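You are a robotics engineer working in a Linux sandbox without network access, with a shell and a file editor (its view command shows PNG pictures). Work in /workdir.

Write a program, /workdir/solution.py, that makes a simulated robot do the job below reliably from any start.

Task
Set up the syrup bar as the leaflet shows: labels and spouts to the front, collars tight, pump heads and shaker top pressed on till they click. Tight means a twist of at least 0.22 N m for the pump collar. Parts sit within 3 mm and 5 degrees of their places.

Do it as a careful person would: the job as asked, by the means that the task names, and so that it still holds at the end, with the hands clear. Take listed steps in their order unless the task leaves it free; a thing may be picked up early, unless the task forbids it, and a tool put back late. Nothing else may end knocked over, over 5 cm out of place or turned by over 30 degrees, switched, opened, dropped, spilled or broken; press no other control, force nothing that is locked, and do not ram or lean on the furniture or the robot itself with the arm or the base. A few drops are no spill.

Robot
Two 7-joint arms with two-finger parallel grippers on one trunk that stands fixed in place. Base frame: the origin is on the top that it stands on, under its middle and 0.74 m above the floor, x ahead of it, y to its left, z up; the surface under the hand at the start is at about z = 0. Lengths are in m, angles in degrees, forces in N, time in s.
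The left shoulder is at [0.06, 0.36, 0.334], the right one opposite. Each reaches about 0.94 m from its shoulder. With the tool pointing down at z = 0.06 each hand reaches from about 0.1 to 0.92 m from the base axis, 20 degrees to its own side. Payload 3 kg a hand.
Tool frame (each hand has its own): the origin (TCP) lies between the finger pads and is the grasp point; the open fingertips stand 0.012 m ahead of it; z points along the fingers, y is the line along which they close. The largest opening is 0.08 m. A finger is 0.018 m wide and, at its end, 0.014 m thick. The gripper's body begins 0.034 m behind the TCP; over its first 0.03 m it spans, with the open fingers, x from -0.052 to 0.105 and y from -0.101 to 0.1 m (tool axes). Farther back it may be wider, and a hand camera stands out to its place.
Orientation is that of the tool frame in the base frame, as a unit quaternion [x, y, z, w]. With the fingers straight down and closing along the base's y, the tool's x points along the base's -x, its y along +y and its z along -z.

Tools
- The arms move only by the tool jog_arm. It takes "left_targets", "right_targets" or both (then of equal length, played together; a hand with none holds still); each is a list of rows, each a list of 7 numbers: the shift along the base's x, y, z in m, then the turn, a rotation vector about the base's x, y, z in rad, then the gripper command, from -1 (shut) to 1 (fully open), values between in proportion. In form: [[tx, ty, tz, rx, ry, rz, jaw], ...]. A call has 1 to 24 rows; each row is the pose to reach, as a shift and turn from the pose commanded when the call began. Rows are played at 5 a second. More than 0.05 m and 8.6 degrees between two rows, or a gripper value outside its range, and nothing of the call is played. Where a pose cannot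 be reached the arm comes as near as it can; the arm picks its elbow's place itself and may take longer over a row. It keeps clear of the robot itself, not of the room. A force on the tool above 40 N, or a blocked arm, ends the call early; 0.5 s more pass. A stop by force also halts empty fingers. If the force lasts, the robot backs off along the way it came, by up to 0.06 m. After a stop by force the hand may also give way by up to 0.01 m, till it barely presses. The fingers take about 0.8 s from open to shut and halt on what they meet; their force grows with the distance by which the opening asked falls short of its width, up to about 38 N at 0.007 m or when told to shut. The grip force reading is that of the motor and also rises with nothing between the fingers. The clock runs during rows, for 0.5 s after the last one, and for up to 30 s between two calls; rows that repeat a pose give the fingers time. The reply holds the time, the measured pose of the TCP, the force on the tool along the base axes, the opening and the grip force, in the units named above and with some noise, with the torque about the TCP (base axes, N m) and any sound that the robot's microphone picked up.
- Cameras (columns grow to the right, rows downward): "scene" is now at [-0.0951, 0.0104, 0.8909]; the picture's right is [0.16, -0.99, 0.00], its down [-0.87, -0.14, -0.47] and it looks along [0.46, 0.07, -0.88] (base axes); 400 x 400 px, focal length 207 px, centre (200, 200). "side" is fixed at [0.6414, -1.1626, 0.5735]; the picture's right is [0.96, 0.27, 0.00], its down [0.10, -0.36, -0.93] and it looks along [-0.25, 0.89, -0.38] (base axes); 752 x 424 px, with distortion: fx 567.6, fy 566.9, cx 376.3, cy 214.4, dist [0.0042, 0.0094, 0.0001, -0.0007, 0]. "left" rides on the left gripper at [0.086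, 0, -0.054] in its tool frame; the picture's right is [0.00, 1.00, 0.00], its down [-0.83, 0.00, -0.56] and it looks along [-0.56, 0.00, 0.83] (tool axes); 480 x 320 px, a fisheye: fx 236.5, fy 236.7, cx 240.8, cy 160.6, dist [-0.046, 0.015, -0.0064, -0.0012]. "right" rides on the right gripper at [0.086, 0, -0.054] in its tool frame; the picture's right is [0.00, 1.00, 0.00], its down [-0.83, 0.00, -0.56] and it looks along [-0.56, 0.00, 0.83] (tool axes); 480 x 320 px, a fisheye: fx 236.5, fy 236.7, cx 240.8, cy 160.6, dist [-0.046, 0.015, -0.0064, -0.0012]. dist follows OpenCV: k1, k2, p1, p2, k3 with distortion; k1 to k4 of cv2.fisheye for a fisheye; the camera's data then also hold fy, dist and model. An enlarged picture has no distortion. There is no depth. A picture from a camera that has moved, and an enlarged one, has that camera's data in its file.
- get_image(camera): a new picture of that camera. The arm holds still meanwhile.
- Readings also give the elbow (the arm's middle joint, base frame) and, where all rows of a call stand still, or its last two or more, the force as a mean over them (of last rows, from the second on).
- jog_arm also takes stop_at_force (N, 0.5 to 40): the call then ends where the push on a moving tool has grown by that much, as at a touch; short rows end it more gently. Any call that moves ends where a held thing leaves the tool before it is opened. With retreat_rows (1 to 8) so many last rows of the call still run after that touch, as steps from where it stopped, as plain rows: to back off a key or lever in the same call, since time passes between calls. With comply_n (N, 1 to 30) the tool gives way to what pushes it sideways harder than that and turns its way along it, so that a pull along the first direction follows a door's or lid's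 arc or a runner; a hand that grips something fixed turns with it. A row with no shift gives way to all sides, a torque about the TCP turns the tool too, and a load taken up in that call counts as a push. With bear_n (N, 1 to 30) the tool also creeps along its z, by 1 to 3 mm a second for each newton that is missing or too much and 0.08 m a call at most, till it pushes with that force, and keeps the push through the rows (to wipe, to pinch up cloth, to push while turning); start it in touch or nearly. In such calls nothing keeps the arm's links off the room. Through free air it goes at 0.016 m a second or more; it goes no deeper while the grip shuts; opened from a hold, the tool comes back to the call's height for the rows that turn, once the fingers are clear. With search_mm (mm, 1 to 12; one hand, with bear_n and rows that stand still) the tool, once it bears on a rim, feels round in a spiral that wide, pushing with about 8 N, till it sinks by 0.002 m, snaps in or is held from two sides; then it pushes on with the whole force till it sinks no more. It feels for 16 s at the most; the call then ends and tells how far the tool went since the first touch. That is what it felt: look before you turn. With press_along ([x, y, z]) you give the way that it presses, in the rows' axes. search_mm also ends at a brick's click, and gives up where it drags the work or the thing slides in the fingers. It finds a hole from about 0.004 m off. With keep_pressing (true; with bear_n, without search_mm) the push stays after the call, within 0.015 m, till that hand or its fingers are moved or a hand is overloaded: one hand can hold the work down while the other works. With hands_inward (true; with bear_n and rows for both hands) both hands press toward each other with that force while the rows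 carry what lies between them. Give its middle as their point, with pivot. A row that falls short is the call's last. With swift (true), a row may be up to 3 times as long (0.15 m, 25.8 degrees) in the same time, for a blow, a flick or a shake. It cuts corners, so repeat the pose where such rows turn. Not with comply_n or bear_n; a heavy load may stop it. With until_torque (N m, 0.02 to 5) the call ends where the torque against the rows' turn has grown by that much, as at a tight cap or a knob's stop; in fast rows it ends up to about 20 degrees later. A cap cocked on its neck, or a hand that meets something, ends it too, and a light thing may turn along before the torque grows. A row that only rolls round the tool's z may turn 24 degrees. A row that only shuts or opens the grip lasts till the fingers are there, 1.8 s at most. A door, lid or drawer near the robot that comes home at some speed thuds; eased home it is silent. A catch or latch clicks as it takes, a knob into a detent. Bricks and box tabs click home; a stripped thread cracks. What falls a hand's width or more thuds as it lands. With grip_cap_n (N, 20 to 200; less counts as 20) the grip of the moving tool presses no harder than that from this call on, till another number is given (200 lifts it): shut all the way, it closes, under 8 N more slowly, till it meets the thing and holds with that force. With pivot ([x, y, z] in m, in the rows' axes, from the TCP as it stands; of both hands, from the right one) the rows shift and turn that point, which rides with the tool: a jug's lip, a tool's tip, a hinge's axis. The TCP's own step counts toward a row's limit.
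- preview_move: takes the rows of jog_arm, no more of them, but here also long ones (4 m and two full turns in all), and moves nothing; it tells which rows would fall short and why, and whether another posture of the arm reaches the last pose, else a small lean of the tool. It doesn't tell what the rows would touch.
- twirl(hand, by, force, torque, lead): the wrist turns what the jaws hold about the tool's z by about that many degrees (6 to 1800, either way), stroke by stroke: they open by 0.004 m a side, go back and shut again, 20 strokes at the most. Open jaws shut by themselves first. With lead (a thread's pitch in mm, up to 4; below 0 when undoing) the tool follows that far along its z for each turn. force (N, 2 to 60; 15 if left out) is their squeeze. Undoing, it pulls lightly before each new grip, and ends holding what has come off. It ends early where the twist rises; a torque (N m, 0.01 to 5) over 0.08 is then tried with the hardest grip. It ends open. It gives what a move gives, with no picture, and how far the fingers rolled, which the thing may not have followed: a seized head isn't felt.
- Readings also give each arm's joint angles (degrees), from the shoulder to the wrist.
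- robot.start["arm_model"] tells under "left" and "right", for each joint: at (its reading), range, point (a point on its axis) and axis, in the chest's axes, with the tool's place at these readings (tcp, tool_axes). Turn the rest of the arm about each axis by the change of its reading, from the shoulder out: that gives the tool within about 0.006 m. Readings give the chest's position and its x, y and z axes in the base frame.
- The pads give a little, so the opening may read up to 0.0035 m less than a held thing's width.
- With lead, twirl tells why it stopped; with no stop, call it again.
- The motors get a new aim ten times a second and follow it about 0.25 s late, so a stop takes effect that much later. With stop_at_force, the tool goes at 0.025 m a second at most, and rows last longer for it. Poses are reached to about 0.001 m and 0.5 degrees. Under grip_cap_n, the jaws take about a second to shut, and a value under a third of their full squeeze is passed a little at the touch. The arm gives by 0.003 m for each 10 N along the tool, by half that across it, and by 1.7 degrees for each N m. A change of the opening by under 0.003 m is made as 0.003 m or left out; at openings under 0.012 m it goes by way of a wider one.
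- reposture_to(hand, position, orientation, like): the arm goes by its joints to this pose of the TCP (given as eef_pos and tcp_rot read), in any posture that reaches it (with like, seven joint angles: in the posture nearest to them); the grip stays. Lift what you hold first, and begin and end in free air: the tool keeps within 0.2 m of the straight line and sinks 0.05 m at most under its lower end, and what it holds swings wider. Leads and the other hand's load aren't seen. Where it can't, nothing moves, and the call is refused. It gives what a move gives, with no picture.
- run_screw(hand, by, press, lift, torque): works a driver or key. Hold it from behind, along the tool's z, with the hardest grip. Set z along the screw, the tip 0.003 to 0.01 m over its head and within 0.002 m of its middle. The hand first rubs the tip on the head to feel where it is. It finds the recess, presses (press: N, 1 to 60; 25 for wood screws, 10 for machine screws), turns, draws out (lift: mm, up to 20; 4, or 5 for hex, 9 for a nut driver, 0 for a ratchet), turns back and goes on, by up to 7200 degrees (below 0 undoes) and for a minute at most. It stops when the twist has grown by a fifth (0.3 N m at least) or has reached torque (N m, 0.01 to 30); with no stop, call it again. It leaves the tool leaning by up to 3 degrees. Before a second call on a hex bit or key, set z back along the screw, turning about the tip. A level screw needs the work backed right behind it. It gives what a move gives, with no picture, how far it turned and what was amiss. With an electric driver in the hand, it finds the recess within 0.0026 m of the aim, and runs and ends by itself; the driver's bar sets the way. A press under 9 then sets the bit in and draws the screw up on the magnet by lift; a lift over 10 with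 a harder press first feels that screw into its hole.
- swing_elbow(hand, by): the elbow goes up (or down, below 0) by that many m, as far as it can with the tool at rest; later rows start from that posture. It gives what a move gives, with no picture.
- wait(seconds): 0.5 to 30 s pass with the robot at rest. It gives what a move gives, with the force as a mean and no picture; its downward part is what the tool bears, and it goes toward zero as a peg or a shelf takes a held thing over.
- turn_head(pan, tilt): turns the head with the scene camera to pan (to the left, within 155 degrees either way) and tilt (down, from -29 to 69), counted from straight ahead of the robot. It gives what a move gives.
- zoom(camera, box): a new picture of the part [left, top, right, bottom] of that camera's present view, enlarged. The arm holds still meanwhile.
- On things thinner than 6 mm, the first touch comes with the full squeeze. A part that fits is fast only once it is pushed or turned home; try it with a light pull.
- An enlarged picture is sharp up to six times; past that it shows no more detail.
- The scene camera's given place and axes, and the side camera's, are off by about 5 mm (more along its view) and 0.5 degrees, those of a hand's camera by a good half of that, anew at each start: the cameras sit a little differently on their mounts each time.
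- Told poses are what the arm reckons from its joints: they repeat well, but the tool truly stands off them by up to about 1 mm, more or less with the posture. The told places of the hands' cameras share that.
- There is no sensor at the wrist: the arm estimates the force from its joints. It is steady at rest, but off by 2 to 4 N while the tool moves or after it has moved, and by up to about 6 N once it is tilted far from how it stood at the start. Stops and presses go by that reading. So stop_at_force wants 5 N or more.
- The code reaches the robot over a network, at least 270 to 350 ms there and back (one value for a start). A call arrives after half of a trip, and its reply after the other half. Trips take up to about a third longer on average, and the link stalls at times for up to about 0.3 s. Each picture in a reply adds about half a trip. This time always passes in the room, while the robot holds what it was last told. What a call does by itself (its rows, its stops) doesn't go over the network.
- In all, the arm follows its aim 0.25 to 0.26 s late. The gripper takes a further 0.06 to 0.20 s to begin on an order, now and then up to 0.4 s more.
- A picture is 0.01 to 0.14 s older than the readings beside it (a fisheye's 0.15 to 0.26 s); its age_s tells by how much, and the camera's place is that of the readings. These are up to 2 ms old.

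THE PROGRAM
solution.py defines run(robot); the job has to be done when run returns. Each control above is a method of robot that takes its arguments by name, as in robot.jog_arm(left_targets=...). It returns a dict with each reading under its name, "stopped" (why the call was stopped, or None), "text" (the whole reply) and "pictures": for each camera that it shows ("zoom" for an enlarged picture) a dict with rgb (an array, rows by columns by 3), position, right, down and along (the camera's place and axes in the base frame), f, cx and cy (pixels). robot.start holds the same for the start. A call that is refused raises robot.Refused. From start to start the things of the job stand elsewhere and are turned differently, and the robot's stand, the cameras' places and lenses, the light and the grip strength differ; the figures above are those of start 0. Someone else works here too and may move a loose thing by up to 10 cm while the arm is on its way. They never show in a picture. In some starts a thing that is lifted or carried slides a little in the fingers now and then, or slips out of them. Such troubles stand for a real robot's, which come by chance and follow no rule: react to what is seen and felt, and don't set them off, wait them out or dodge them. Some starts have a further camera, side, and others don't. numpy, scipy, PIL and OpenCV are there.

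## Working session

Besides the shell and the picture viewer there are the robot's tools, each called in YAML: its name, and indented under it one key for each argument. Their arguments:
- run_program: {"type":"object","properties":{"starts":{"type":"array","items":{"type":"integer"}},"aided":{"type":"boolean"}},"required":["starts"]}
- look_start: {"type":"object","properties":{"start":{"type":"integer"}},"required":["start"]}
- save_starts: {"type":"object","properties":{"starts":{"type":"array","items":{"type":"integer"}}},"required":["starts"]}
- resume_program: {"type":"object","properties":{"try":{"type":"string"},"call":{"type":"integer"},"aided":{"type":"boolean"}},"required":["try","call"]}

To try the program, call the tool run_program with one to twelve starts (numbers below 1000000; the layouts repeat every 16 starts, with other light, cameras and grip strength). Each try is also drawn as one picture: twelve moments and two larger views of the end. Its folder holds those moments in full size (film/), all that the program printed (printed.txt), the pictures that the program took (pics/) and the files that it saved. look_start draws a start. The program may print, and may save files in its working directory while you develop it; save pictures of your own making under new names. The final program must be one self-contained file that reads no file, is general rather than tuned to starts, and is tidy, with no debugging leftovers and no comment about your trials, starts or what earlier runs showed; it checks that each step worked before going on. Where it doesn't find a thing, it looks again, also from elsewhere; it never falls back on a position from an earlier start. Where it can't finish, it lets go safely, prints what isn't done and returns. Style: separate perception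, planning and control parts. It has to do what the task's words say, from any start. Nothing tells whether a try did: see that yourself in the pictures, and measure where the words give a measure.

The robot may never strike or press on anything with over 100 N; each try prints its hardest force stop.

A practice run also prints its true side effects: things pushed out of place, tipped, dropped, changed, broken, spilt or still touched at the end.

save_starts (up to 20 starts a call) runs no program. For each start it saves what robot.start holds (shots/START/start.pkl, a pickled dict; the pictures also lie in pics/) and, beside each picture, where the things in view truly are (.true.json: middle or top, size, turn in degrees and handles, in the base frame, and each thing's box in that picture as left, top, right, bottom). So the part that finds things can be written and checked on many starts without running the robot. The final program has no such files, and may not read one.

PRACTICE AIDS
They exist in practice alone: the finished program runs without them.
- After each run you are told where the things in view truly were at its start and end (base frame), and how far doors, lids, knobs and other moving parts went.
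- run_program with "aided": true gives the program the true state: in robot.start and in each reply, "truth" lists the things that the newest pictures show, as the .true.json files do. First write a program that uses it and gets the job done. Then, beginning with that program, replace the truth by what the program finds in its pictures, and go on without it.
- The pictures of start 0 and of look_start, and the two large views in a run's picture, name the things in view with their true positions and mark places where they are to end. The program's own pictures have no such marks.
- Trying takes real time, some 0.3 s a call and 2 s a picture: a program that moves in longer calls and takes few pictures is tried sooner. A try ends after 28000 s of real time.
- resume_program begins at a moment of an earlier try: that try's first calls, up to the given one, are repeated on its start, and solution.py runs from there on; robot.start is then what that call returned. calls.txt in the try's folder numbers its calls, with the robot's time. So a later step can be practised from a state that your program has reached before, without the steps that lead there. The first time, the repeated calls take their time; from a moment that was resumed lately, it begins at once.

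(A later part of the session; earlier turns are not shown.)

```bash
cd /workdir; cat dev/p5_scout.py
```

```text
# ======================================================================================================
# Control, part 2: getting about, and looking for things
# ======================================================================================================

INVENTORY = {STAND: 1, RACK: 1, **{flask: 1 for flask in FLASKS}, SHAKER: 1, TROUGH: 1, COLLAR: 4, HEAD: 4, TOP: 1, PUMP: 4}
SURE, LIKELY, DOUBTFUL, PRINTED = 0.75, 0.55, 0.42, 0.17
LEAST_SUPPORT = {SHAKER: 0.28, FALLEN[SHAKER][0]: 0.3, LYING_PUMP: 0.55}


class NoWay(Trouble):
    """The arm can't be brought to where it is wanted."""


class Missing(Trouble):
    def __init__(self, thing):
        super().__init__(f"the {thing.shape.name} is not where it was")
        self.thing = thing


class Mover:
    """Takes the hands about the room, with what they carry."""

    def __init__(self, body, planner):
        self.body, self.planner = body, planner
        self.loads = {hand: None for hand in HANDS}

    def space(self, hand):
        other = self.body.posture(OTHER[hand])
        if self.loads[hand]:
            return self.planner.carrying(hand, other, self.loads[hand])
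        return self.planner.space(hand, other, opening=self.body.width(hand))

    def steer(self, hand, goal, slack):
        """Takes the tool by rows along the line that a move of the joints to the goal would give it, provided that the
        joints end within `slack` of that goal."""
        arm, start = self.body.arms[hand], self.body.posture(hand)
        steps = np.linspace(0, 1, int(np.abs(goal - start).max() / (20 * DEG)) + 2)[:, None]
        poses = arm.tool(start + steps * (goal - start))
        return (np.abs(arm.follow(start[None], poses)[0][-1, 0] - goal).max() < slack and self.space(hand).allows(start, poses)
                and all(self.body.move(hand, T) for T in poses[1:]))

    def travel(self, hand, goal):
        """Returns whether the tool got to where the posture has it. A move that the robot refuses is made by rows or in part."""
        for _ in range(6):
            way = [] if self.body.is_at(hand, goal) else self.space(hand).way(self.body.posture(hand), goal)
            if way is None:
                return False
            refused = next((q for q in way if not self.body.reposture(hand, q)), None)
            if refused is None:
                return True
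            start = self.body.posture(hand)
            if self.steer(hand, refused, np.inf if refused is way[-1] else 35 * DEG):
                if refused is way[-1]:
                    return True
            elif not any(self.body.reposture(hand, start + share * (refused - start)) for share in (0.5, 0.25, 0.12)):
                return False
        return False

    def park(self, hand):
        if not any(self.travel(hand, posture) for posture in self.planner.parks(hand)):
            raise Trouble(f"there is no way to park the {hand} arm")

    def park_both(self):
        for hand in sorted(HANDS, key=lambda hand: self.body.tool(hand)[2, 3]):
            self.park(hand)

    def go(self, reaches):
        """Goes to the start of the first of these reaches that there is a way to, and returns it."""
        for reach in reaches[:8]:
            hand = reach.hand
            self.planner.failed.append(reach)
            if self.travel(OTHER[hand], reach.park) and self.travel(hand, reach.posture):
                if self.body.is_at(hand, reach.posture) or reach.space.allows(self.body.posture(hand), reach.path):
                    return self.planner.failed.pop()
        raise NoWay("there is no way to get there")


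class Scout:
    """Finds the things, and keeps their poses in the room up to date."""

    def __init__(self, body, room, planner, mover):
        self.body, self.room, self.planner, self.mover = body, room, planner, mover
        self.cameras = Cameras(body, room)
        self.doubts, self.faint, self.vacant = [], [], []
        self.ground = lattice(np.arange(0.04, 0.72, 0.03), np.arange(-0.8, 0.82, 0.03), [0.01])
        self.unseen = np.ones(len(self.ground), bool)
        extent = body.arms["left"].balls(np.array([body.posture("left"), PARKS["left"][0]]), ARM_BALLS)[..., 1] + ARM_BALLS[:, 4]
        room.area[1, 1] = extent.max() + 0.03

    def explore(self):
        """Learns the room and the cameras' mounts, and finds all parts. Returns the stand."""
        body, room = self.body, self.room
        room.unknown_height = 0.27
        self.mover.park_both()
        stand = self.find_stand()
        room.unknown_height = 0.17
        for hand in HANDS:
            self.calibrate_hand(hand, stand)
        self.mover.park_both()
        picture = self.cameras.overview()
        picture.blockers = body.shadow("scene")
        seen = locate(STAND, stand.pose, picture, 0.025, 1 * DEG, UNCALIBRATED)
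        self.cameras.mounts["scene"] = calibrate(STAND, [picture], [seen.pose], known=stand.pose)[1]
        room.things = [stand]
        self.find_furniture(picture)
        picture.blockers += room.blockers()
        self.take_stock(picture, room.area)
        self.search(INVENTORY)
        self.trust_faint()
        room.unknown_height = 0.0
        return stand

    def find_furniture(self, picture):
        self.room.area = table_edges(picture, table_colour(picture, np.array([[0.1, 0.5], [-0.45, 0.4]])))
        self.room.things.append(Thing(LEAFLET, spot_leaflet(picture, self.room.area).pose))

    def find_stand(self):
        for pan, tilt in ((0, 62), (15, 56), (-15, 56)):
            self.body.call("turn_head", pan=pan, tilt=tilt)
            picture, self.room.things = self.cameras.overview(), []
            self.find_furniture(picture)
            for score, T in spot(STAND, picture, self.room.area, 1, self.room.bulk(), UNCALIBRATED):
                if score > DOUBTFUL:
                    return self.room.add(STAND, upright(*T[:2, 3], 0, yaw_of(T)))
        raise Trouble("the stand is not to be seen")

    def calibrate_hand(self, hand, stand):
        """Learns a hand camera's mount from two opposite views of the stand, between which only the wrist turns."""
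        above, axis = stand.pose[:3, 3] + 0.2 * UP, yaw_of(stand.pose)
        paths = [[tool_pose(above, first + way * angle) for angle in (0, np.pi / 2, np.pi)]
                 for first in axis + np.radians([0, 180, 20, 160, 200, 340]) for way in (1, -1)]
        path = self.mover.go(self.planner.reaches(hand, paths)).path
        pictures, fits = [], []
        for turns in ([], path[1:]):
            for T in turns:
                self.body.glide(hand, T)
            pictures.append(self.cameras.closeup(hand, apply(self.body.tool(hand), [[-0.06, 0, 0.18]]), 0.125, [stand]))
            guesses = [stand.pose] if fits or hand != HANDS[0] else [stand.pose, stand.pose @ upright(0, 0, 0, np.pi)]
            fits.append(max((locate(STAND, T, pictures[-1], 0.024, 1.5 * DEG, UNCALIBRATED) for T in guesses), key=lambda fit: fit.support))
            stand.pose = upright(*fits[-1].pose[:2, 3], 0, yaw_of(fits[-1].pose))
        stand.pose, self.cameras.mounts[hand] = calibrate(STAND, pictures, [fit.pose for fit in fits])

    def lacking(self, shape):
        return INVENTORY[shape.kind] - len(self.room.all(shape.kind))

    def misses(self, shape, T):
        """How often a close look has failed to show such a thing at this place."""
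        return sum(shape.kind is other.kind and apart(T, place) < 0.01 for other, place in self.vacant)

    def missing(self, thing):
        self.vacant.append((thing.shape, thing.pose))
        return Missing(thing)

    def is_ruled_out(self, shape, T, picture):
        """A sighting from afar, or of a fallen part, does not count where a close look has shown that no such thing is there."""
        return self.misses(shape, T) > (0 if picture.camera == "scene" else 1 if isinstance(shape, Fallen) else np.inf)

    def sightings(self, kind, picture, area):
        """The best (score, shape, pose) for the lacking things of a kind, which may lie any way up if one of them fell."""
        fell, count = any(thing.fell and thing.shape.kind is kind for thing in self.room.lost), self.lacking(kind)
        shapes = [shape for shape in [kind] + FALLEN.get(kind, []) * fell if shape in PAINTS]
        found = [(score, shape, T) for shape in shapes for score, T in spot(shape, picture, area, count, self.room.bulk())[:count + 1]]
        return sorted(found, key=lambda sighting: -sighting[0])

    def take_stock(self, picture, area):
        """Adds the things that are still lacking and that the picture shows in and about the area."""
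        around = np.clip(area + [-0.06, 0.06], *self.room.area.T[..., None])
        for kind in filter(self.lacking, INVENTORY):
            for score, shape, T in self.sightings(kind, picture, around):
                if not self.room.has_room_for(shape, T) or self.is_ruled_out(shape, T, picture):
                    continue
                if score > (SURE if shape is kind or picture.camera == "scene" else LIKELY) and self.lacking(kind):
                    self.room.add(shape, upright(*T[:2, 3], 0, yaw_of(T))).signs = label_signs(T, picture) if shape in FLASKS else {}
                    picture.blockers += moved(shape.opaque, T)
                    continue
                if score > DOUBTFUL and (picture.camera == "scene" or apart(T, upright(*area.mean(1))) > 0.07):
                    self.doubts.append((score, shape, T))
                if score > LIKELY and picture.camera != "scene":
                    self.faint.append((score, shape, T))
        inside = ((self.ground[:, :2] > area[:, 0]) & (self.ground[:, :2] < area[:, 1])).all(1)
        self.unseen &= ~(inside & picture.shows(picture.project(self.ground), 20) & ~hidden(self.ground, picture.eye, picture.blockers, -0.012))

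    def trust_faint(self):
        """Where a whole search has shown a thing nowhere for sure, takes its best sighting from close by."""
        for _, shape, T in sorted(self.faint, key=lambda sighting: -sighting[0]):
            if self.lacking(shape) and self.room.has_room_for(shape, T) and not self.misses(shape, T):
                self.room.add(shape, upright(*T[:2, 3], 0, yaw_of(T)))
        self.faint = []

    def lookout(self):
        """The next point worth a close look: a doubtful sighting, else the middle of the largest patch not yet seen."""
        self.doubts = sorted((doubt for doubt in self.doubts if self.lacking(doubt[1])), key=lambda doubt: doubt[0])
        if self.doubts:
            return self.doubts.pop()[2][:3, 3] + 0.02 * UP
        left = self.room.area[1, 1]
        bases = [cylinder(0.085, (0, 0.3), *arm.base[:2, 3]) for arm in self.body.arms.values()] + HEAD_POST[:1]
        points = self.ground[self.unseen & (np.abs(self.ground[:, 1] - left + 0.65) < 0.6) & (distances(self.room.bulk() + bases, self.ground).min(1) > 0.015)]
        if not len(points):
            return None
        worth = np.exp(-(np.linalg.norm(points[:, :2] - (0.25, left - 0.65), axis=1) / 0.45) ** 2)
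        return points[((np.linalg.norm(points[:, None] - points, axis=-1) < 0.09) @ worth).argmax()]

    def search(self, shapes, looks=18):
        """Looks about with the hand cameras till none of these shapes is lacking, or nothing is left to look at."""
        for _ in range(looks):
            point = self.lookout() if any(map(self.lacking, shapes)) else None
            if point is None:
                return
            self.unseen &= np.linalg.norm(self.ground - point, axis=1) > 0.035
            with suppress(NoWay):
                self.look_round(self.mover.go(self.planner.views(point, SPINS, 0.3)).hand, point)

    def find(self, shape):
        """Looks for a lacking thing: first round the place where it was lost, then all over the table."""
        room, self.faint = self.room, []
        solids = shape.bulk + [solid for thing in room.lost for solid in moved(thing.shape.bulk, thing.pose)]
        room.unknown_height = max(solid.frame[2, 3] + solid.half[2] for solid in solids) + 0.01
        for thing in room.lost:
            self.doubts.append((1.0, thing.shape, thing.pose))
            self.unseen |= np.linalg.norm(self.ground[:, :2] - thing.pose[:2, 3], axis=1) < 0.13
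        try:
            self.search([shape], 2)
            for _ in range(2):
                if self.lacking(shape):
                    self.mover.park_both()
                    self.take_stock(self.cameras.overview(), room.area)
                    self.search([shape], 10)
                    self.trust_faint()
                    self.unseen |= bool(self.lacking(shape))
        finally:
            room.unknown_height = 0.0
        if self.lacking(shape):
            for thing in room.lost:
                thing.fell = len(room.pile(thing.bottom)) == 1
            raise Trouble(f"a {shape.name} is not to be found")

    def look_round(self, hand, point, reach=0.12):
        area = np.column_stack([point[:2] - reach, np.minimum(point[:2] + reach, self.room.area[:, 1])])
        self.take_stock(self.cameras.closeup(hand, point[None], reach + 0.02), area)

    def looks_of(self, thing):
        """The shape that a thing shows: a pump's collar counts as a part of it."""
        return COLLARED_PUMP if thing.shape is PUMP and len(self.room.pile(thing)) > 1 else thing.shape

    def measure(self, thing, picture, radius, swing):
        """Updates the thing's pose from the picture. One that was found again where it seemed missing may show less clearly."""
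        shape = self.looks_of(thing)
        fit = relocate(shape, thing.pose, picture, radius, swing)
        least = LEAST_SUPPORT.get(shape, 0.4) * (1 if thing.fell else max(0.6, 0.8 ** self.misses(shape, thing.pose)))
        if fit.support < least or len(fit.sure) < 40:
            raise self.missing(thing)
        measured = upright(*fit.pose[:2, 3], thing.pose[2, 3], yaw_of(fit.pose))
        self.room.move(thing, measured)
        if thing.shape in FLASKS:
            for quarter, sign in label_signs(measured, picture).items():
                thing.signs[quarter] = max(sign, thing.signs.get(quarter, 0))

    def inspect(self, hand, thing, radius=0.012, swing=6 * DEG):
        """Measures a thing in a close-up of its own."""
        poses = turned_poses([thing.pose]) if thing.shape is HEAD else [thing.pose]
        points = np.vstack([apply(T, thing.shape.points) for T in poses])
        self.measure(thing, self.cameras.closeup(hand, points, radius + 0.004, [thing]), radius, swing)

    def check_ends(self, trough):
        """Looks with the head's camera whether the trough has been moved along its length: a hand at its wall sees neither end."""
        fit = locate(TROUGH, trough.pose, self.cameras.overview([trough]), 0.004)
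        ends = fit.sure[np.abs(fit.across @ trough.pose[:3, 0]) > 0.7]
        if len(ends) > 15 and ends.mean() < 0.36 and not self.misses(TROUGH, trough.pose):
            raise self.missing(trough)

    def inspect_load(self, hand, site=None):
        """Measures how the hand holds its part, and in the same picture where the base of its site stands."""
        tool, load = self.body.tool(hand), self.mover.loads[hand]
        thing = load.thing
        points, shown = apply(tool @ load.held, thing.shape.points), [thing]
        if site:
            base = site.base.thing
            there = apply(base.pose, base.shape.points)
            points = np.vstack([points, there[np.linalg.norm(there - site.pose[:3, 3], axis=1) < (0.06 if base.shape is PUMP else 0.16)]])
            shown += self.room.pile(base) if base.shape is PUMP else [base]
        picture = self.cameras.closeup(hand, points, 0.008, shown)
        fit = locate_in_hand(thing.shape, tool @ load.held, tool, picture, load.jolted)
        if fit.support < 0.25:
            raise Trouble(f"the {thing.shape.name} is not seen in the hand")
        thing.pose, load.held = fit.pose, inverse(tool) @ fit.pose
        if site:
            picture.blockers += moved(thing.shape.bulk + thing.shape.opaque, thing.pose)
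            self.measure(base, picture, 0.005, 1 * DEG if base.shape is STAND else 4 * DEG)

    def look_past_load(self, hand, base):
        """Shifts the hand, where that is needed for its camera to see the base past the part that it holds."""
        tool, load = self.body.aims[hand], self.mover.loads[hand]
        side, space, lens = tool[:3, 1], self.mover.space(hand), self.cameras.lenses[hand]
        riding = self.body.hand_shadow(hand) + moved(load.thing.shape.opaque, tool @ load.held)
        shifts = [0 * side, 0.018 * side, -0.018 * side] + [distance * np.cross(side, UP) for distance in (0.02, 0.04, 0.06)]
        counts = np.zeros(len(shifts))
        for k, shift in enumerate(shifts):
            if k == 0 or space.allows(self.body.posture(hand), [shifted(tool, shift / 2), shifted(tool, shift)]):
                lens.pose = shifted(tool, shift) @ CAMERA_ON_TOOL
                lens.blockers = moved(riding, pose(shift)) + self.room.blockers([load.thing] + self.room.pile(base))
                counts[k] = len(Outline(self.looks_of(base), base.pose, lens).points)
        choice = np.argmax(counts >= 0.75 * counts.max())
        if choice:
            self.body.glide(hand, shifted(tool, shifts[choice]))

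    def look_at(self, thing, hands=HANDS):
        """Measures a thing from a view of its own: the trough from its side, where both its ends show."""
        headings = yaw_of(thing.pose) + np.radians([90, -90, 70, 110, -70, -110]) if thing.shape is TROUGH else SPINS
        point = apply(thing.pose, thing.shape.lid * UP)
        self.inspect(self.mover.go(self.planner.views(point, headings, 0.24, hands, [thing])).hand, thing, 0.022)

    def identify(self, thing):
        """Finds out how a part lies that fell. A view along it tells its ends apart."""
        kind = thing.shape.kind
        for _ in range(2):
            axis, point = yaw_of(thing.pose), apply(thing.pose, thing.shape.lid * UP)
            views = partial(self.planner.views, point, distance=0.22, without=[thing])
            hand = self.mover.go(views(axis + np.radians([0, 180, 25, 205, -25, 155])) or views(SPINS)).hand
            picture = self.cameras.closeup(hand, apply(thing.pose, thing.shape.points), 0.03, [thing])
            fits = [(0.03 * (shape is thing.shape and not yaw), shape, locate(shape, thing.pose @ upright(0, 0, 0, yaw), picture, 0.025, np.pi / 2))
                    for shape in [kind] + FALLEN[kind] for yaw in (0, np.pi) if yaw < shape.symmetry or not yaw]
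            _, thing.shape, fit = max(fits, key=lambda guess: guess[0] + guess[2].support)
            thing.pose = upright(*fit.pose[:2, 3], 0, yaw_of(fit.pose))
            self.measure(thing, picture, 0.002, 2 * DEG)
            thing.fell = thing.shape is not kind
            if not thing.fell or abs(wrap(yaw_of(thing.pose) - axis, np.pi)) < 30 * DEG:
                return

    def read_label(self, flask, by_sight=False):
        """Looks at a flask till the face with its label is known, and makes that face its front. Unless the label has to
        be known `by_sight`, three blank faces tell where it is."""
        for _ in range(7):
            unseen = [quarter for quarter in range(4) if quarter not in flask.signs]
            printed = [quarter for quarter, sign in flask.signs.items() if sign > PRINTED]
            if printed or len(unseen) == 1 and not by_sight:
                front = max(printed, key=flask.signs.get) if printed else unseen[0]
                flask.pose = flask.pose @ upright(0, 0, 0, front * np.pi / 2)
                flask.signs = {(quarter - front) % 4: sign for quarter, sign in flask.signs.items()}
                return
            if not unseen:
                flask.signs = {}
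                continue
            toward = [yaw_of(flask.pose) + (quarter + 1) * np.pi / 2 for quarter in unseen]
            point, views = flask.pose[:3, 3] + 0.06 * UP, []
            for wanted in (2, 1):
                headings = [h for h in yaw_of(flask.pose) + np.arange(8) * np.pi / 4 if (np.cos(h - np.array(toward)) > 0.5).sum() >= wanted]
                views += [replace(view, cost=view.cost - 2 * wanted) for view in self.planner.views(point, headings, 0.25, HANDS, [flask], (10 * DEG, 0.0, 25 * DEG))]
            self.inspect(self.mover.go(cheapest_first(views)).hand, flask)
        raise Trouble(f"the label of the {flask.shape.name} is not to be seen")
```

```bash
cd /workdir; cat dev/p6_job.py
```

```text
# ======================================================================================================
# Control, part 3: handling the parts
# ======================================================================================================

THREAD_TRAVEL, THREAD_DEGREES, COLLAR_TORQUE = 0.0065, 730, 0.4
PRESSES = (22, 33)


class Hands:
    """The skills. `retreats` holds for each hand the pose in free air that it goes back to when a step fails."""

    def __init__(self, body, room, planner, mover, scout):
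        self.body, self.room, self.planner, self.mover, self.scout = body, room, planner, mover, scout
        self.loads, self.retreats = mover.loads, {}

    def straddle(self, load, picks):
        """Brings the open jaws round the thing. Returns the hand. The reach counts as failed till a grasp follows."""
        body, thing, hand, planned = self.body, load.thing, picks[0].hand, load.thing.pose
        if thing.shape is TROUGH:
            self.scout.look_at(thing, [hand])
        reach = self.mover.go(picks)
        body.grip(hand, load.hold.opening)

        def grasp():
            if load.hold.round:
                return shifted(reach.path[1], thing.pose[:3, 3] - planned[:3, 3])
            return thing.pose @ inverse(planned) @ reach.path[1]

        self.scout.inspect(hand, thing)
        if np.linalg.norm(rotation_between(grasp(), reach.path[1])) > 25 * DEG:
            raise Trouble(f"the {thing.shape.name} is turned another way")
        self.retreats[hand] = backed(grasp(), STANDOFF)
        self.planner.failed.append(reach)
        body.glide(hand, backed(grasp(), STANDOFF - 0.02))
        body.glide(hand, grasp(), stop_at_force=10)
        self.scout.inspect(hand, thing, 0.003, 2 * DEG)
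        if thing.shape is TROUGH:
            self.scout.check_ends(thing)
        body.settle(hand, grasp(), 0.0006)
        if np.linalg.norm(body.tool(hand)[:3, 3] - grasp()[:3, 3]) > 0.003:
            raise Trouble(f"the hand does not get near enough to the {thing.shape.name}")
        return hand

    def grasp(self, hand, load):
        thing = load.thing
        held = load.held if any(load.hold.skews) else inverse(self.body.tool(hand)) @ thing.pose
        spin = yaw_of(inverse(held) @ load.held)
        held = held @ upright(0, 0, 0, spin - wrap(spin, thing.shape.symmetry or 1e-6))
        self.body.grip(hand, 0.0)
        if not load.hold.fits(self.body.width(hand)):
            self.body.grip(hand, load.hold.opening)
            raise self.scout.missing(thing) if thing.fell else Trouble(f"the jaws did not close on the {thing.shape.name}")
        jolted = thing.shape is TROUGH or load.hold is not HOLDS[thing.shape.kind]
        self.loads[hand] = replace(load, held=held, source=self.body.tool(hand) @ held, jolted=jolted)
        thing.carrier, thing.fell = None, isinstance(thing.shape, Fallen)

    def pick(self, load, picks):
        """Takes the thing and lifts it. Returns the hand."""
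        hand = self.straddle(load, picks)
        self.grasp(hand, load)
        self.planner.failed.pop()
        self.retreats[hand] = raised(self.body.aims[hand], load.hold.lift)
        self.body.glide(hand, self.retreats[hand], 0.015)
        del self.retreats[hand]
        self.check_hold(hand)
        return hand

    def holds(self, hand):
        return self.loads[hand].hold.fits(self.body.width(hand))

    def check_hold(self, hand):
        if not self.holds(hand):
            raise Trouble(f"the {self.loads[hand].thing.shape.name} slipped in the fingers")

    def seating(self, hand, target):
        """The tool pose that puts the held part at the target; a round one may keep its turn."""
        load = self.loads[hand]
        if load.hold.round:
            target = pose(target[:3, 3], turn("z", yaw_of(self.body.tool(hand) @ load.held @ inverse(target))) @ target[:3, :3])
        return target @ load.grip

    def carry(self, hand, targets, height):
        """Takes the held part to this height above one of the targets, and returns that one."""
        reach = self.mover.go(self.planner.placings(hand, self.loads[hand], targets, height))
        self.retreats[hand] = reach.path[0]
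        self.check_hold(hand)
        return reach.path[1] @ self.loads[hand].held

    def bring(self, hand, site):
        """Brings the held part to just above its site. Returns the tool pose that seats it."""
        self.carry(hand, site.targets, site.looks[0])
        if site.base.shape is not STAND:
            self.scout.look_past_load(hand, site.base.thing)
        for height, lower in zip(site.looks, site.looks[1:] + (site.entry + 0.003,)):
            self.scout.inspect_load(hand, site)
            seated = self.seating(hand, site.pose)
            self.body.glide(hand, raised(seated, height))
            self.retreats[hand] = raised(seated, site.looks[0])
            self.body.glide(hand, raised(seated, lower), stop_at_force=8)
        self.body.settle(hand, raised(seated, lower), 0.0004, 0.2 * DEG if site.shape is TROUGH else 0.6 * DEG)
        return seated

    def above(self, hand, T):
        return self.body.tool(hand)[2, 3] - T[2, 3]

    def push(self, hand, seated, force):
        self.body.push_down(hand, self.above(hand, seated), force)
        self.check_hold(hand)

    def clicked(self):
        return self.body.heard("snap", "click")

    def lower(self, hand, seated, rest, caught):
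        """Lowers the held part into a hole or onto a pin as far as a light push takes it."""
        self.body.sounds.clear()
        self.push(hand, seated, 7)
        if self.above(hand, seated) > rest + 0.0015:
            self.push(hand, seated, 11)
        if self.above(hand, seated) > caught and not self.clicked():
            self.body.feel_for_hole(hand)
        if self.above(hand, seated) > caught and not self.clicked():
            raise Trouble(f"the {self.loads[hand].thing.shape.name} does not go in")

    def press(self, hand, site, seated):
        """Presses the held part down on its site. Returns whether it clicked."""
        for force in PRESSES:
            if not self.clicked():
                self.push(hand, seated, force)
        if not self.clicked() and self.above(hand, seated) > site.rest / 2:
            raise Trouble(f"the {site.shape.name} does not go home")
        return self.clicked()

    def press_by_fingertips(self, site):
        """Presses once more on the part that sits at the site. Returns whether it clicked."""
        body, lid = self.body, site.pose[:3, 3] + (site.shape.points[:, 2].max() + 0.012) * UP
        paths = [[tool_pose(lid + height * UP, heading) for height in (STANDOFF, 0.0)] for heading in SPINS]
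        reach = self.mover.go(cheapest_first(reach for hand in HANDS for reach in self.planner.reaches(hand, paths, 0.0, self.room.pile(site.base.thing))))
        hand, self.retreats[reach.hand] = reach.hand, reach.path[0]
        body.grip(hand, 0.002)
        body.move(hand, raised(reach.path[1], site.entry + 0.003), stop_at_force=8)
        body.sounds.clear()
        for force in PRESSES:
            if not self.clicked():
                body.push_down(hand, self.above(hand, reach.path[1]), force)
        self.withdraw(hand)
        body.grip(hand, 0.06)
        return self.clicked()

    def screw(self, hand, site):
        """Turns the collar between the open jaws down its thread. Returns whether it became tight. One that jams long
        before the thread's end is turned back and started anew."""
        body, lowest, turned = self.body, site.pose[2, 3] + 0.0205, 0
        for _ in range(5):
            to_go = THREAD_TRAVEL * np.clip(1 - turned / THREAD_DEGREES, 0, 1)
            body.move(hand, raised(body.aims[hand], lowest + to_go + 0.0015 - body.tool(hand)[2, 3]), stop_at_force=8)
            reply = body.twirl(hand, by=900, force=22, torque=COLLAR_TORQUE, lead=float(max(0.2, 400 * (to_go + 0.0015))))
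            turned += abs(reply["fingers rolled"])
            if "torque asked for" in (reply["stopped"] or ""):
                if turned > 0.7 * THREAD_DEGREES:
                    return True
                body.twirl(hand, by=-float(turned + 90), force=30, torque=2 * COLLAR_TORQUE, lead=-1000 * THREAD_TRAVEL * 360 / THREAD_DEGREES)
                turned = 0
        return False

    def straighten(self, hand, site):
        """Turns the head between the open jaws on its pump till its spout points to the front."""
        head = site.thing
        for _ in range(3):
            self.scout.inspect(hand, head, 0.003, 15 * DEG)
            if abs(site.twist(head)) < 2.5 * DEG:
                return
            turned = head.pose @ upright(0, 0, 0, site.twist(head))
            self.body.grip(hand, 0.0)
            self.body.move(hand, turned @ inverse(head.pose) @ self.body.aims[hand])
            self.body.grip(hand, HOLDS[HEAD].opening)
            head.pose = turned

    def let_go(self, hand):
        load = self.loads[hand]
        thing, T = load.thing, self.body.tool(hand) @ load.held
        self.body.grip(hand, load.hold.opening)
        self.loads[hand], self.retreats[hand] = None, backed(self.body.tool(hand), STANDOFF)
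        if thing.fell and lean_of(T) > 45 * DEG:
            thing.shape, T = thing.shape.righted, T @ thing.shape.rest
        thing.pose = upright(*T[:3, 3], yaw_of(T))

    def withdraw(self, hand):
        self.body.glide(hand, backed(self.body.aims[hand], STANDOFF))
        del self.retreats[hand]

    def put_by(self, hand, targets=()):
        """Sets the held part down at one of these poses, or else at any free spot or where it came from."""
        load = self.loads[hand]
        thing, height = load.thing, load.hold.lift
        target = self.carry(hand, targets or sum(self.planner.rests(thing), []) + [load.source], height)
        with suppress(Trouble):
            self.scout.inspect_load(hand)
        seated = self.seating(hand, target)
        self.body.glide(hand, raised(seated, height))
        self.body.move(hand, raised(seated, 0.03 if thing.shape.kind is PUMP else 0.012), stop_at_force=8)
        if thing.fell and thing.shape.kind is not PUMP:
            self.body.move(hand, seated, 0.002, stop_at_force=7)
        else:
            self.lower(hand, seated, 0.02, 0.02)
        self.let_go(hand)
        thing.put_by, thing.carrier = True, self.room.all(RACK)[0] if thing.shape is PUMP else None
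        thing.pose[2, 3] = RACKED_Z if thing.carrier else 0.0 if thing.fell else target[2, 3]
        self.withdraw(hand)

    def note_fall(self, hand):
        """Takes the hand's part for lost, somewhere below the hand. A pump that falls over its hole drops back into it."""
        load, self.loads[hand] = self.loads[hand], None
        thing = load.thing
        thing.pose, thing.fell = upright(*self.body.tool(hand)[:2, 3]), True
        if thing.shape is PUMP and apart(thing.pose, load.source) < 0.01:
            thing.pose, thing.carrier = load.source, self.room.all(RACK)[0]
        else:
            self.room.lose(thing)

    def recover(self):
        """After a failed step: notes what has fallen, and brings the hands back into free air. A part that has slid so far
        that the jaws hold it at another width is to be put by."""
        for hand, load in self.loads.items():
            if load and self.body.width(hand) < load.hold.width / 2:
                self.note_fall(hand)
            elif load:
                load.jolted = True
                if not self.holds(hand):
                    load.hold, load.tries, load.thing.fell = replace(load.hold, width=self.body.width(hand)), 0, True
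            if hand in self.retreats:
                self.body.move(hand, self.retreats.pop(hand))

    def give_up(self):
        """Sets down what is still held, on a free spot or else on what lies below, and parks the arms."""
        with suppress(Trouble):
            self.recover()
        for hand in filter(self.loads.get, HANDS):
            with suppress(Trouble):
                self.put_by(hand)
            with suppress(Trouble):
                if self.loads[hand]:
                    self.body.move(hand, raised(self.body.aims[hand], -self.body.tool(hand)[2, 3]), stop_at_force=7)
                    self.let_go(hand)
                    self.withdraw(hand)
        with suppress(Trouble):
            self.mover.park_both()


# ======================================================================================================
# Control, part 4: the job
# ======================================================================================================

ATTEMPTS, EASY = 10, 8.5


class Job:
    def __init__(self, robot):
        self.body, self.room = Body(robot), Room()
        self.planner = Planner(self.body, self.room)
        self.mover = Mover(self.body, self.planner)
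        self.scout = Scout(self.body, self.room, self.planner, self.mover)
        self.hands = Hands(self.body, self.room, self.planner, self.mover, self.scout)
        self.sites = []

    def tidy(self, site):
        """Finds what is lost, and stands up what has fallen over."""
        for kind in [thing.shape.kind for thing in self.room.lost if not thing.carrier]:
            self.scout.find(kind)
        for thing in [thing for thing in self.room.things if thing.shape.kind in FALLEN]:
            for turns in range(6):
                if thing.fell and not thing.carrier:
                    self.scout.identify(thing)
                if isinstance(thing.shape, Fallen) and not (turns < 5 and (self.relay(thing, np.inf) or self.make_way(thing, site))):
                    raise Trouble(f"the {thing.shape.name} has fallen and can't be stood up")

    def loose(self, site):
        """The parts that could go to the site, the nearest first."""
        self.tidy(site)
        if all(thing.placed for thing in self.room.all(site.shape)):
            self.scout.find(RACK if site.shape is PUMP else site.shape)
        return sorted((thing for thing in self.room.all(site.shape) if not thing.placed), key=lambda thing: apart(thing.pose, site.pose))

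    def fetch(self, site):
        """Picks up a part for the site, by way of a free spot where no one grip serves well. Returns the hand."""
        holds = [HOLDS[site.shape]] + (MAKESHIFTS[TROUGH] if site.shape is TROUGH else [])
        for limit in (EASY, 1.5 * EASY, np.inf, np.inf):
            things = self.loose(site)
            if site.shape in FLASKS:
                self.scout.read_label(things[0])
            for thing in things:
                plan = self.planner.transfer(thing, holds, site.targets, site.looks[0], limit)
                if plan:
                    return self.hands.pick(*plan)
            fresh = [thing for thing in things if not thing.put_by and thing.shape is not PUMP]
            if not any(self.relay(thing, limit) for thing in fresh) and limit == np.inf and not self.make_way(things[0], site):
                self.relay(things[0], limit)
        raise Trouble(f"the {site.shape.name} is out of reach")

    def relay(self, thing, limit, shunned=()):
        """Takes the thing to a free spot, well away from the solids `shunned`. Returns whether there is a way to do so that
        costs less than `limit`."""
        holds = [HOLDS[thing.shape]] + MAKESHIFTS.get(thing.shape, [])
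        for targets in self.planner.rests(thing, shunned) if self.planner.within_reach(thing, holds) else ():
            plan = self.planner.transfer(thing, holds, targets, holds[0].lift, limit + 1)
            if plan:
                self.hands.put_by(self.hands.pick(replace(plan[0], tries=0), plan[1]), targets)
                return True
        return False

    def make_way(self, part, site):
        """Puts by the loose thing that is most in the way of taking the part to its site. Returns whether there was one."""
        wanted = moved(part.shape.bulk, part.pose) + moved(part.shape.bulk, site.pose)
        gaps = {thing: distances(wanted, thing.pose[:3, 3]).min() for thing in self.room.things
                if thing.shape in HOLDS and not thing.carrier and thing is not part}
        near = sorted((thing for thing in gaps if gaps[thing] < ELBOW_ROOM), key=lambda thing: gaps[thing] - thing.shape.points[:, 2].max())
        return any(self.relay(thing, np.inf, wanted) for thing in near)

    def take(self, site):
        """Returns a hand that holds a part for the site."""
        for hand, load in self.hands.loads.items():
            if load and load.tries:
                return hand
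            if load:
                self.hands.put_by(hand)
        return self.fetch(site)

    def mount(self, site):
        """Puts a part into the site and makes it fast."""
        hands, hand = self.hands, self.take(site)
        thing = hands.loads[hand].thing
        hands.loads[hand].tries -= 1
        seated = hands.bring(hand, site)
        hands.lower(hand, seated, site.rest, site.caught)
        site.fast = site.shape in (HEAD, TOP) and hands.press(hand, site, seated)
        hands.let_go(hand)
        thing.pose = upright(*site.pose[:3, 3], yaw_of(thing.pose))
        if site.shape not in (COLLAR, HEAD, TOP):
            hands.withdraw(hand)
            self.check(hand, site, thing)
            site.take(thing)
            site.done = True
            return
        site.take(thing)
        if site.shape is COLLAR:
            site.done = hands.screw(hand, site)
        elif site.shape is HEAD:
            hands.straighten(hand, site)
        hands.withdraw(hand)

    def review(self, site):
        """Looks at a head or a top from above. Presses it again if it has not clicked, and turns a head right."""
        thing, site.done = site.thing, False
        site.fast = site.fast or self.hands.press_by_fingertips(site)
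        for _ in range(3):
            self.scout.look_at(thing)
            site.done = site.fast and (site.shape is TOP or abs(site.twist(thing)) < 3.5 * DEG)
            if site.done or not site.fast:
                return
            plan = self.planner.transfer(thing, [HOLDS[HEAD]], site.targets, site.looks[0])
            if not plan:
                raise Trouble("the pump head is out of reach")
            hand = self.hands.straddle(*plan)
            self.hands.straighten(hand, site)
            self.hands.withdraw(hand)

    def check(self, hand, site, thing):
        """Looks whether a part that has been set in stands right; if not, it stays a loose part."""
        try:
            self.scout.inspect(hand, thing, 0.008)
        except Missing:
            self.scout.look_at(thing)
        if thing.shape in FLASKS:
            self.scout.read_label(thing, by_sight=True)
        turned = thing.shape in FLASKS and abs(site.twist(thing)) > 4.5 * DEG
        if turned or apart(thing.pose, site.pose) > 0.004:
            raise Trouble(f"the {thing.shape.name} does not stand right")

    def miss(self, thing, site):
        """Takes a thing that was not seen for moved, along with its pile. What is on the stand gets a second look
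        first, and then a part just set on is taken to have fallen off."""
        if thing.bottom.shape is STAND and self.scout.misses(thing.shape, thing.pose) < 2:
            return
        if thing is site.thing and not site.fast:
            site.vacate()
        if thing.fell:
            thing.carrier = None
        for hand in filter(self.hands.loads.get, HANDS):
            self.hands.put_by(hand)
        self.room.lose(thing.bottom)

    def fill(self, site):
        """Tries till the site has its part, getting over what goes wrong on the way."""
        last = None
        for _ in range(ATTEMPTS):
            try:
                self.hands.recover()
                if isinstance(last, Missing):
                    self.miss(last.thing, site)
                if not site.thing:
                    self.mount(site)
                if site.shape in (HEAD, TOP):
                    self.review(site)
                return
            except Trouble as trouble:
                print(f"{site.name}: {trouble}")
                last = trouble
        raise Trouble(f"the {site.name} could not be fitted")

    def explore(self):
        for _ in range(3):
            try:
                self.sites = leaflet_steps(self.scout.explore())
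                return
            except Trouble as trouble:
                print(f"looking round: {trouble}")
        raise Trouble("the table could not be surveyed")


def run(robot):
    job = Job(robot)
    try:
        job.explore()
        for site in job.sites + [site for site in job.sites if site.shape is HEAD]:
            job.fill(site)
        job.mover.park_both()
    except Trouble as trouble:
        print(f"Stopped: {trouble}.")
        job.hands.give_up()
    undone = [site.name for site in job.sites or leaflet_steps(None) if not site.done]
    print(f"Not done, or not confirmed: {', '.join(undone)}." if undone else "The syrup bar is set up.")
```

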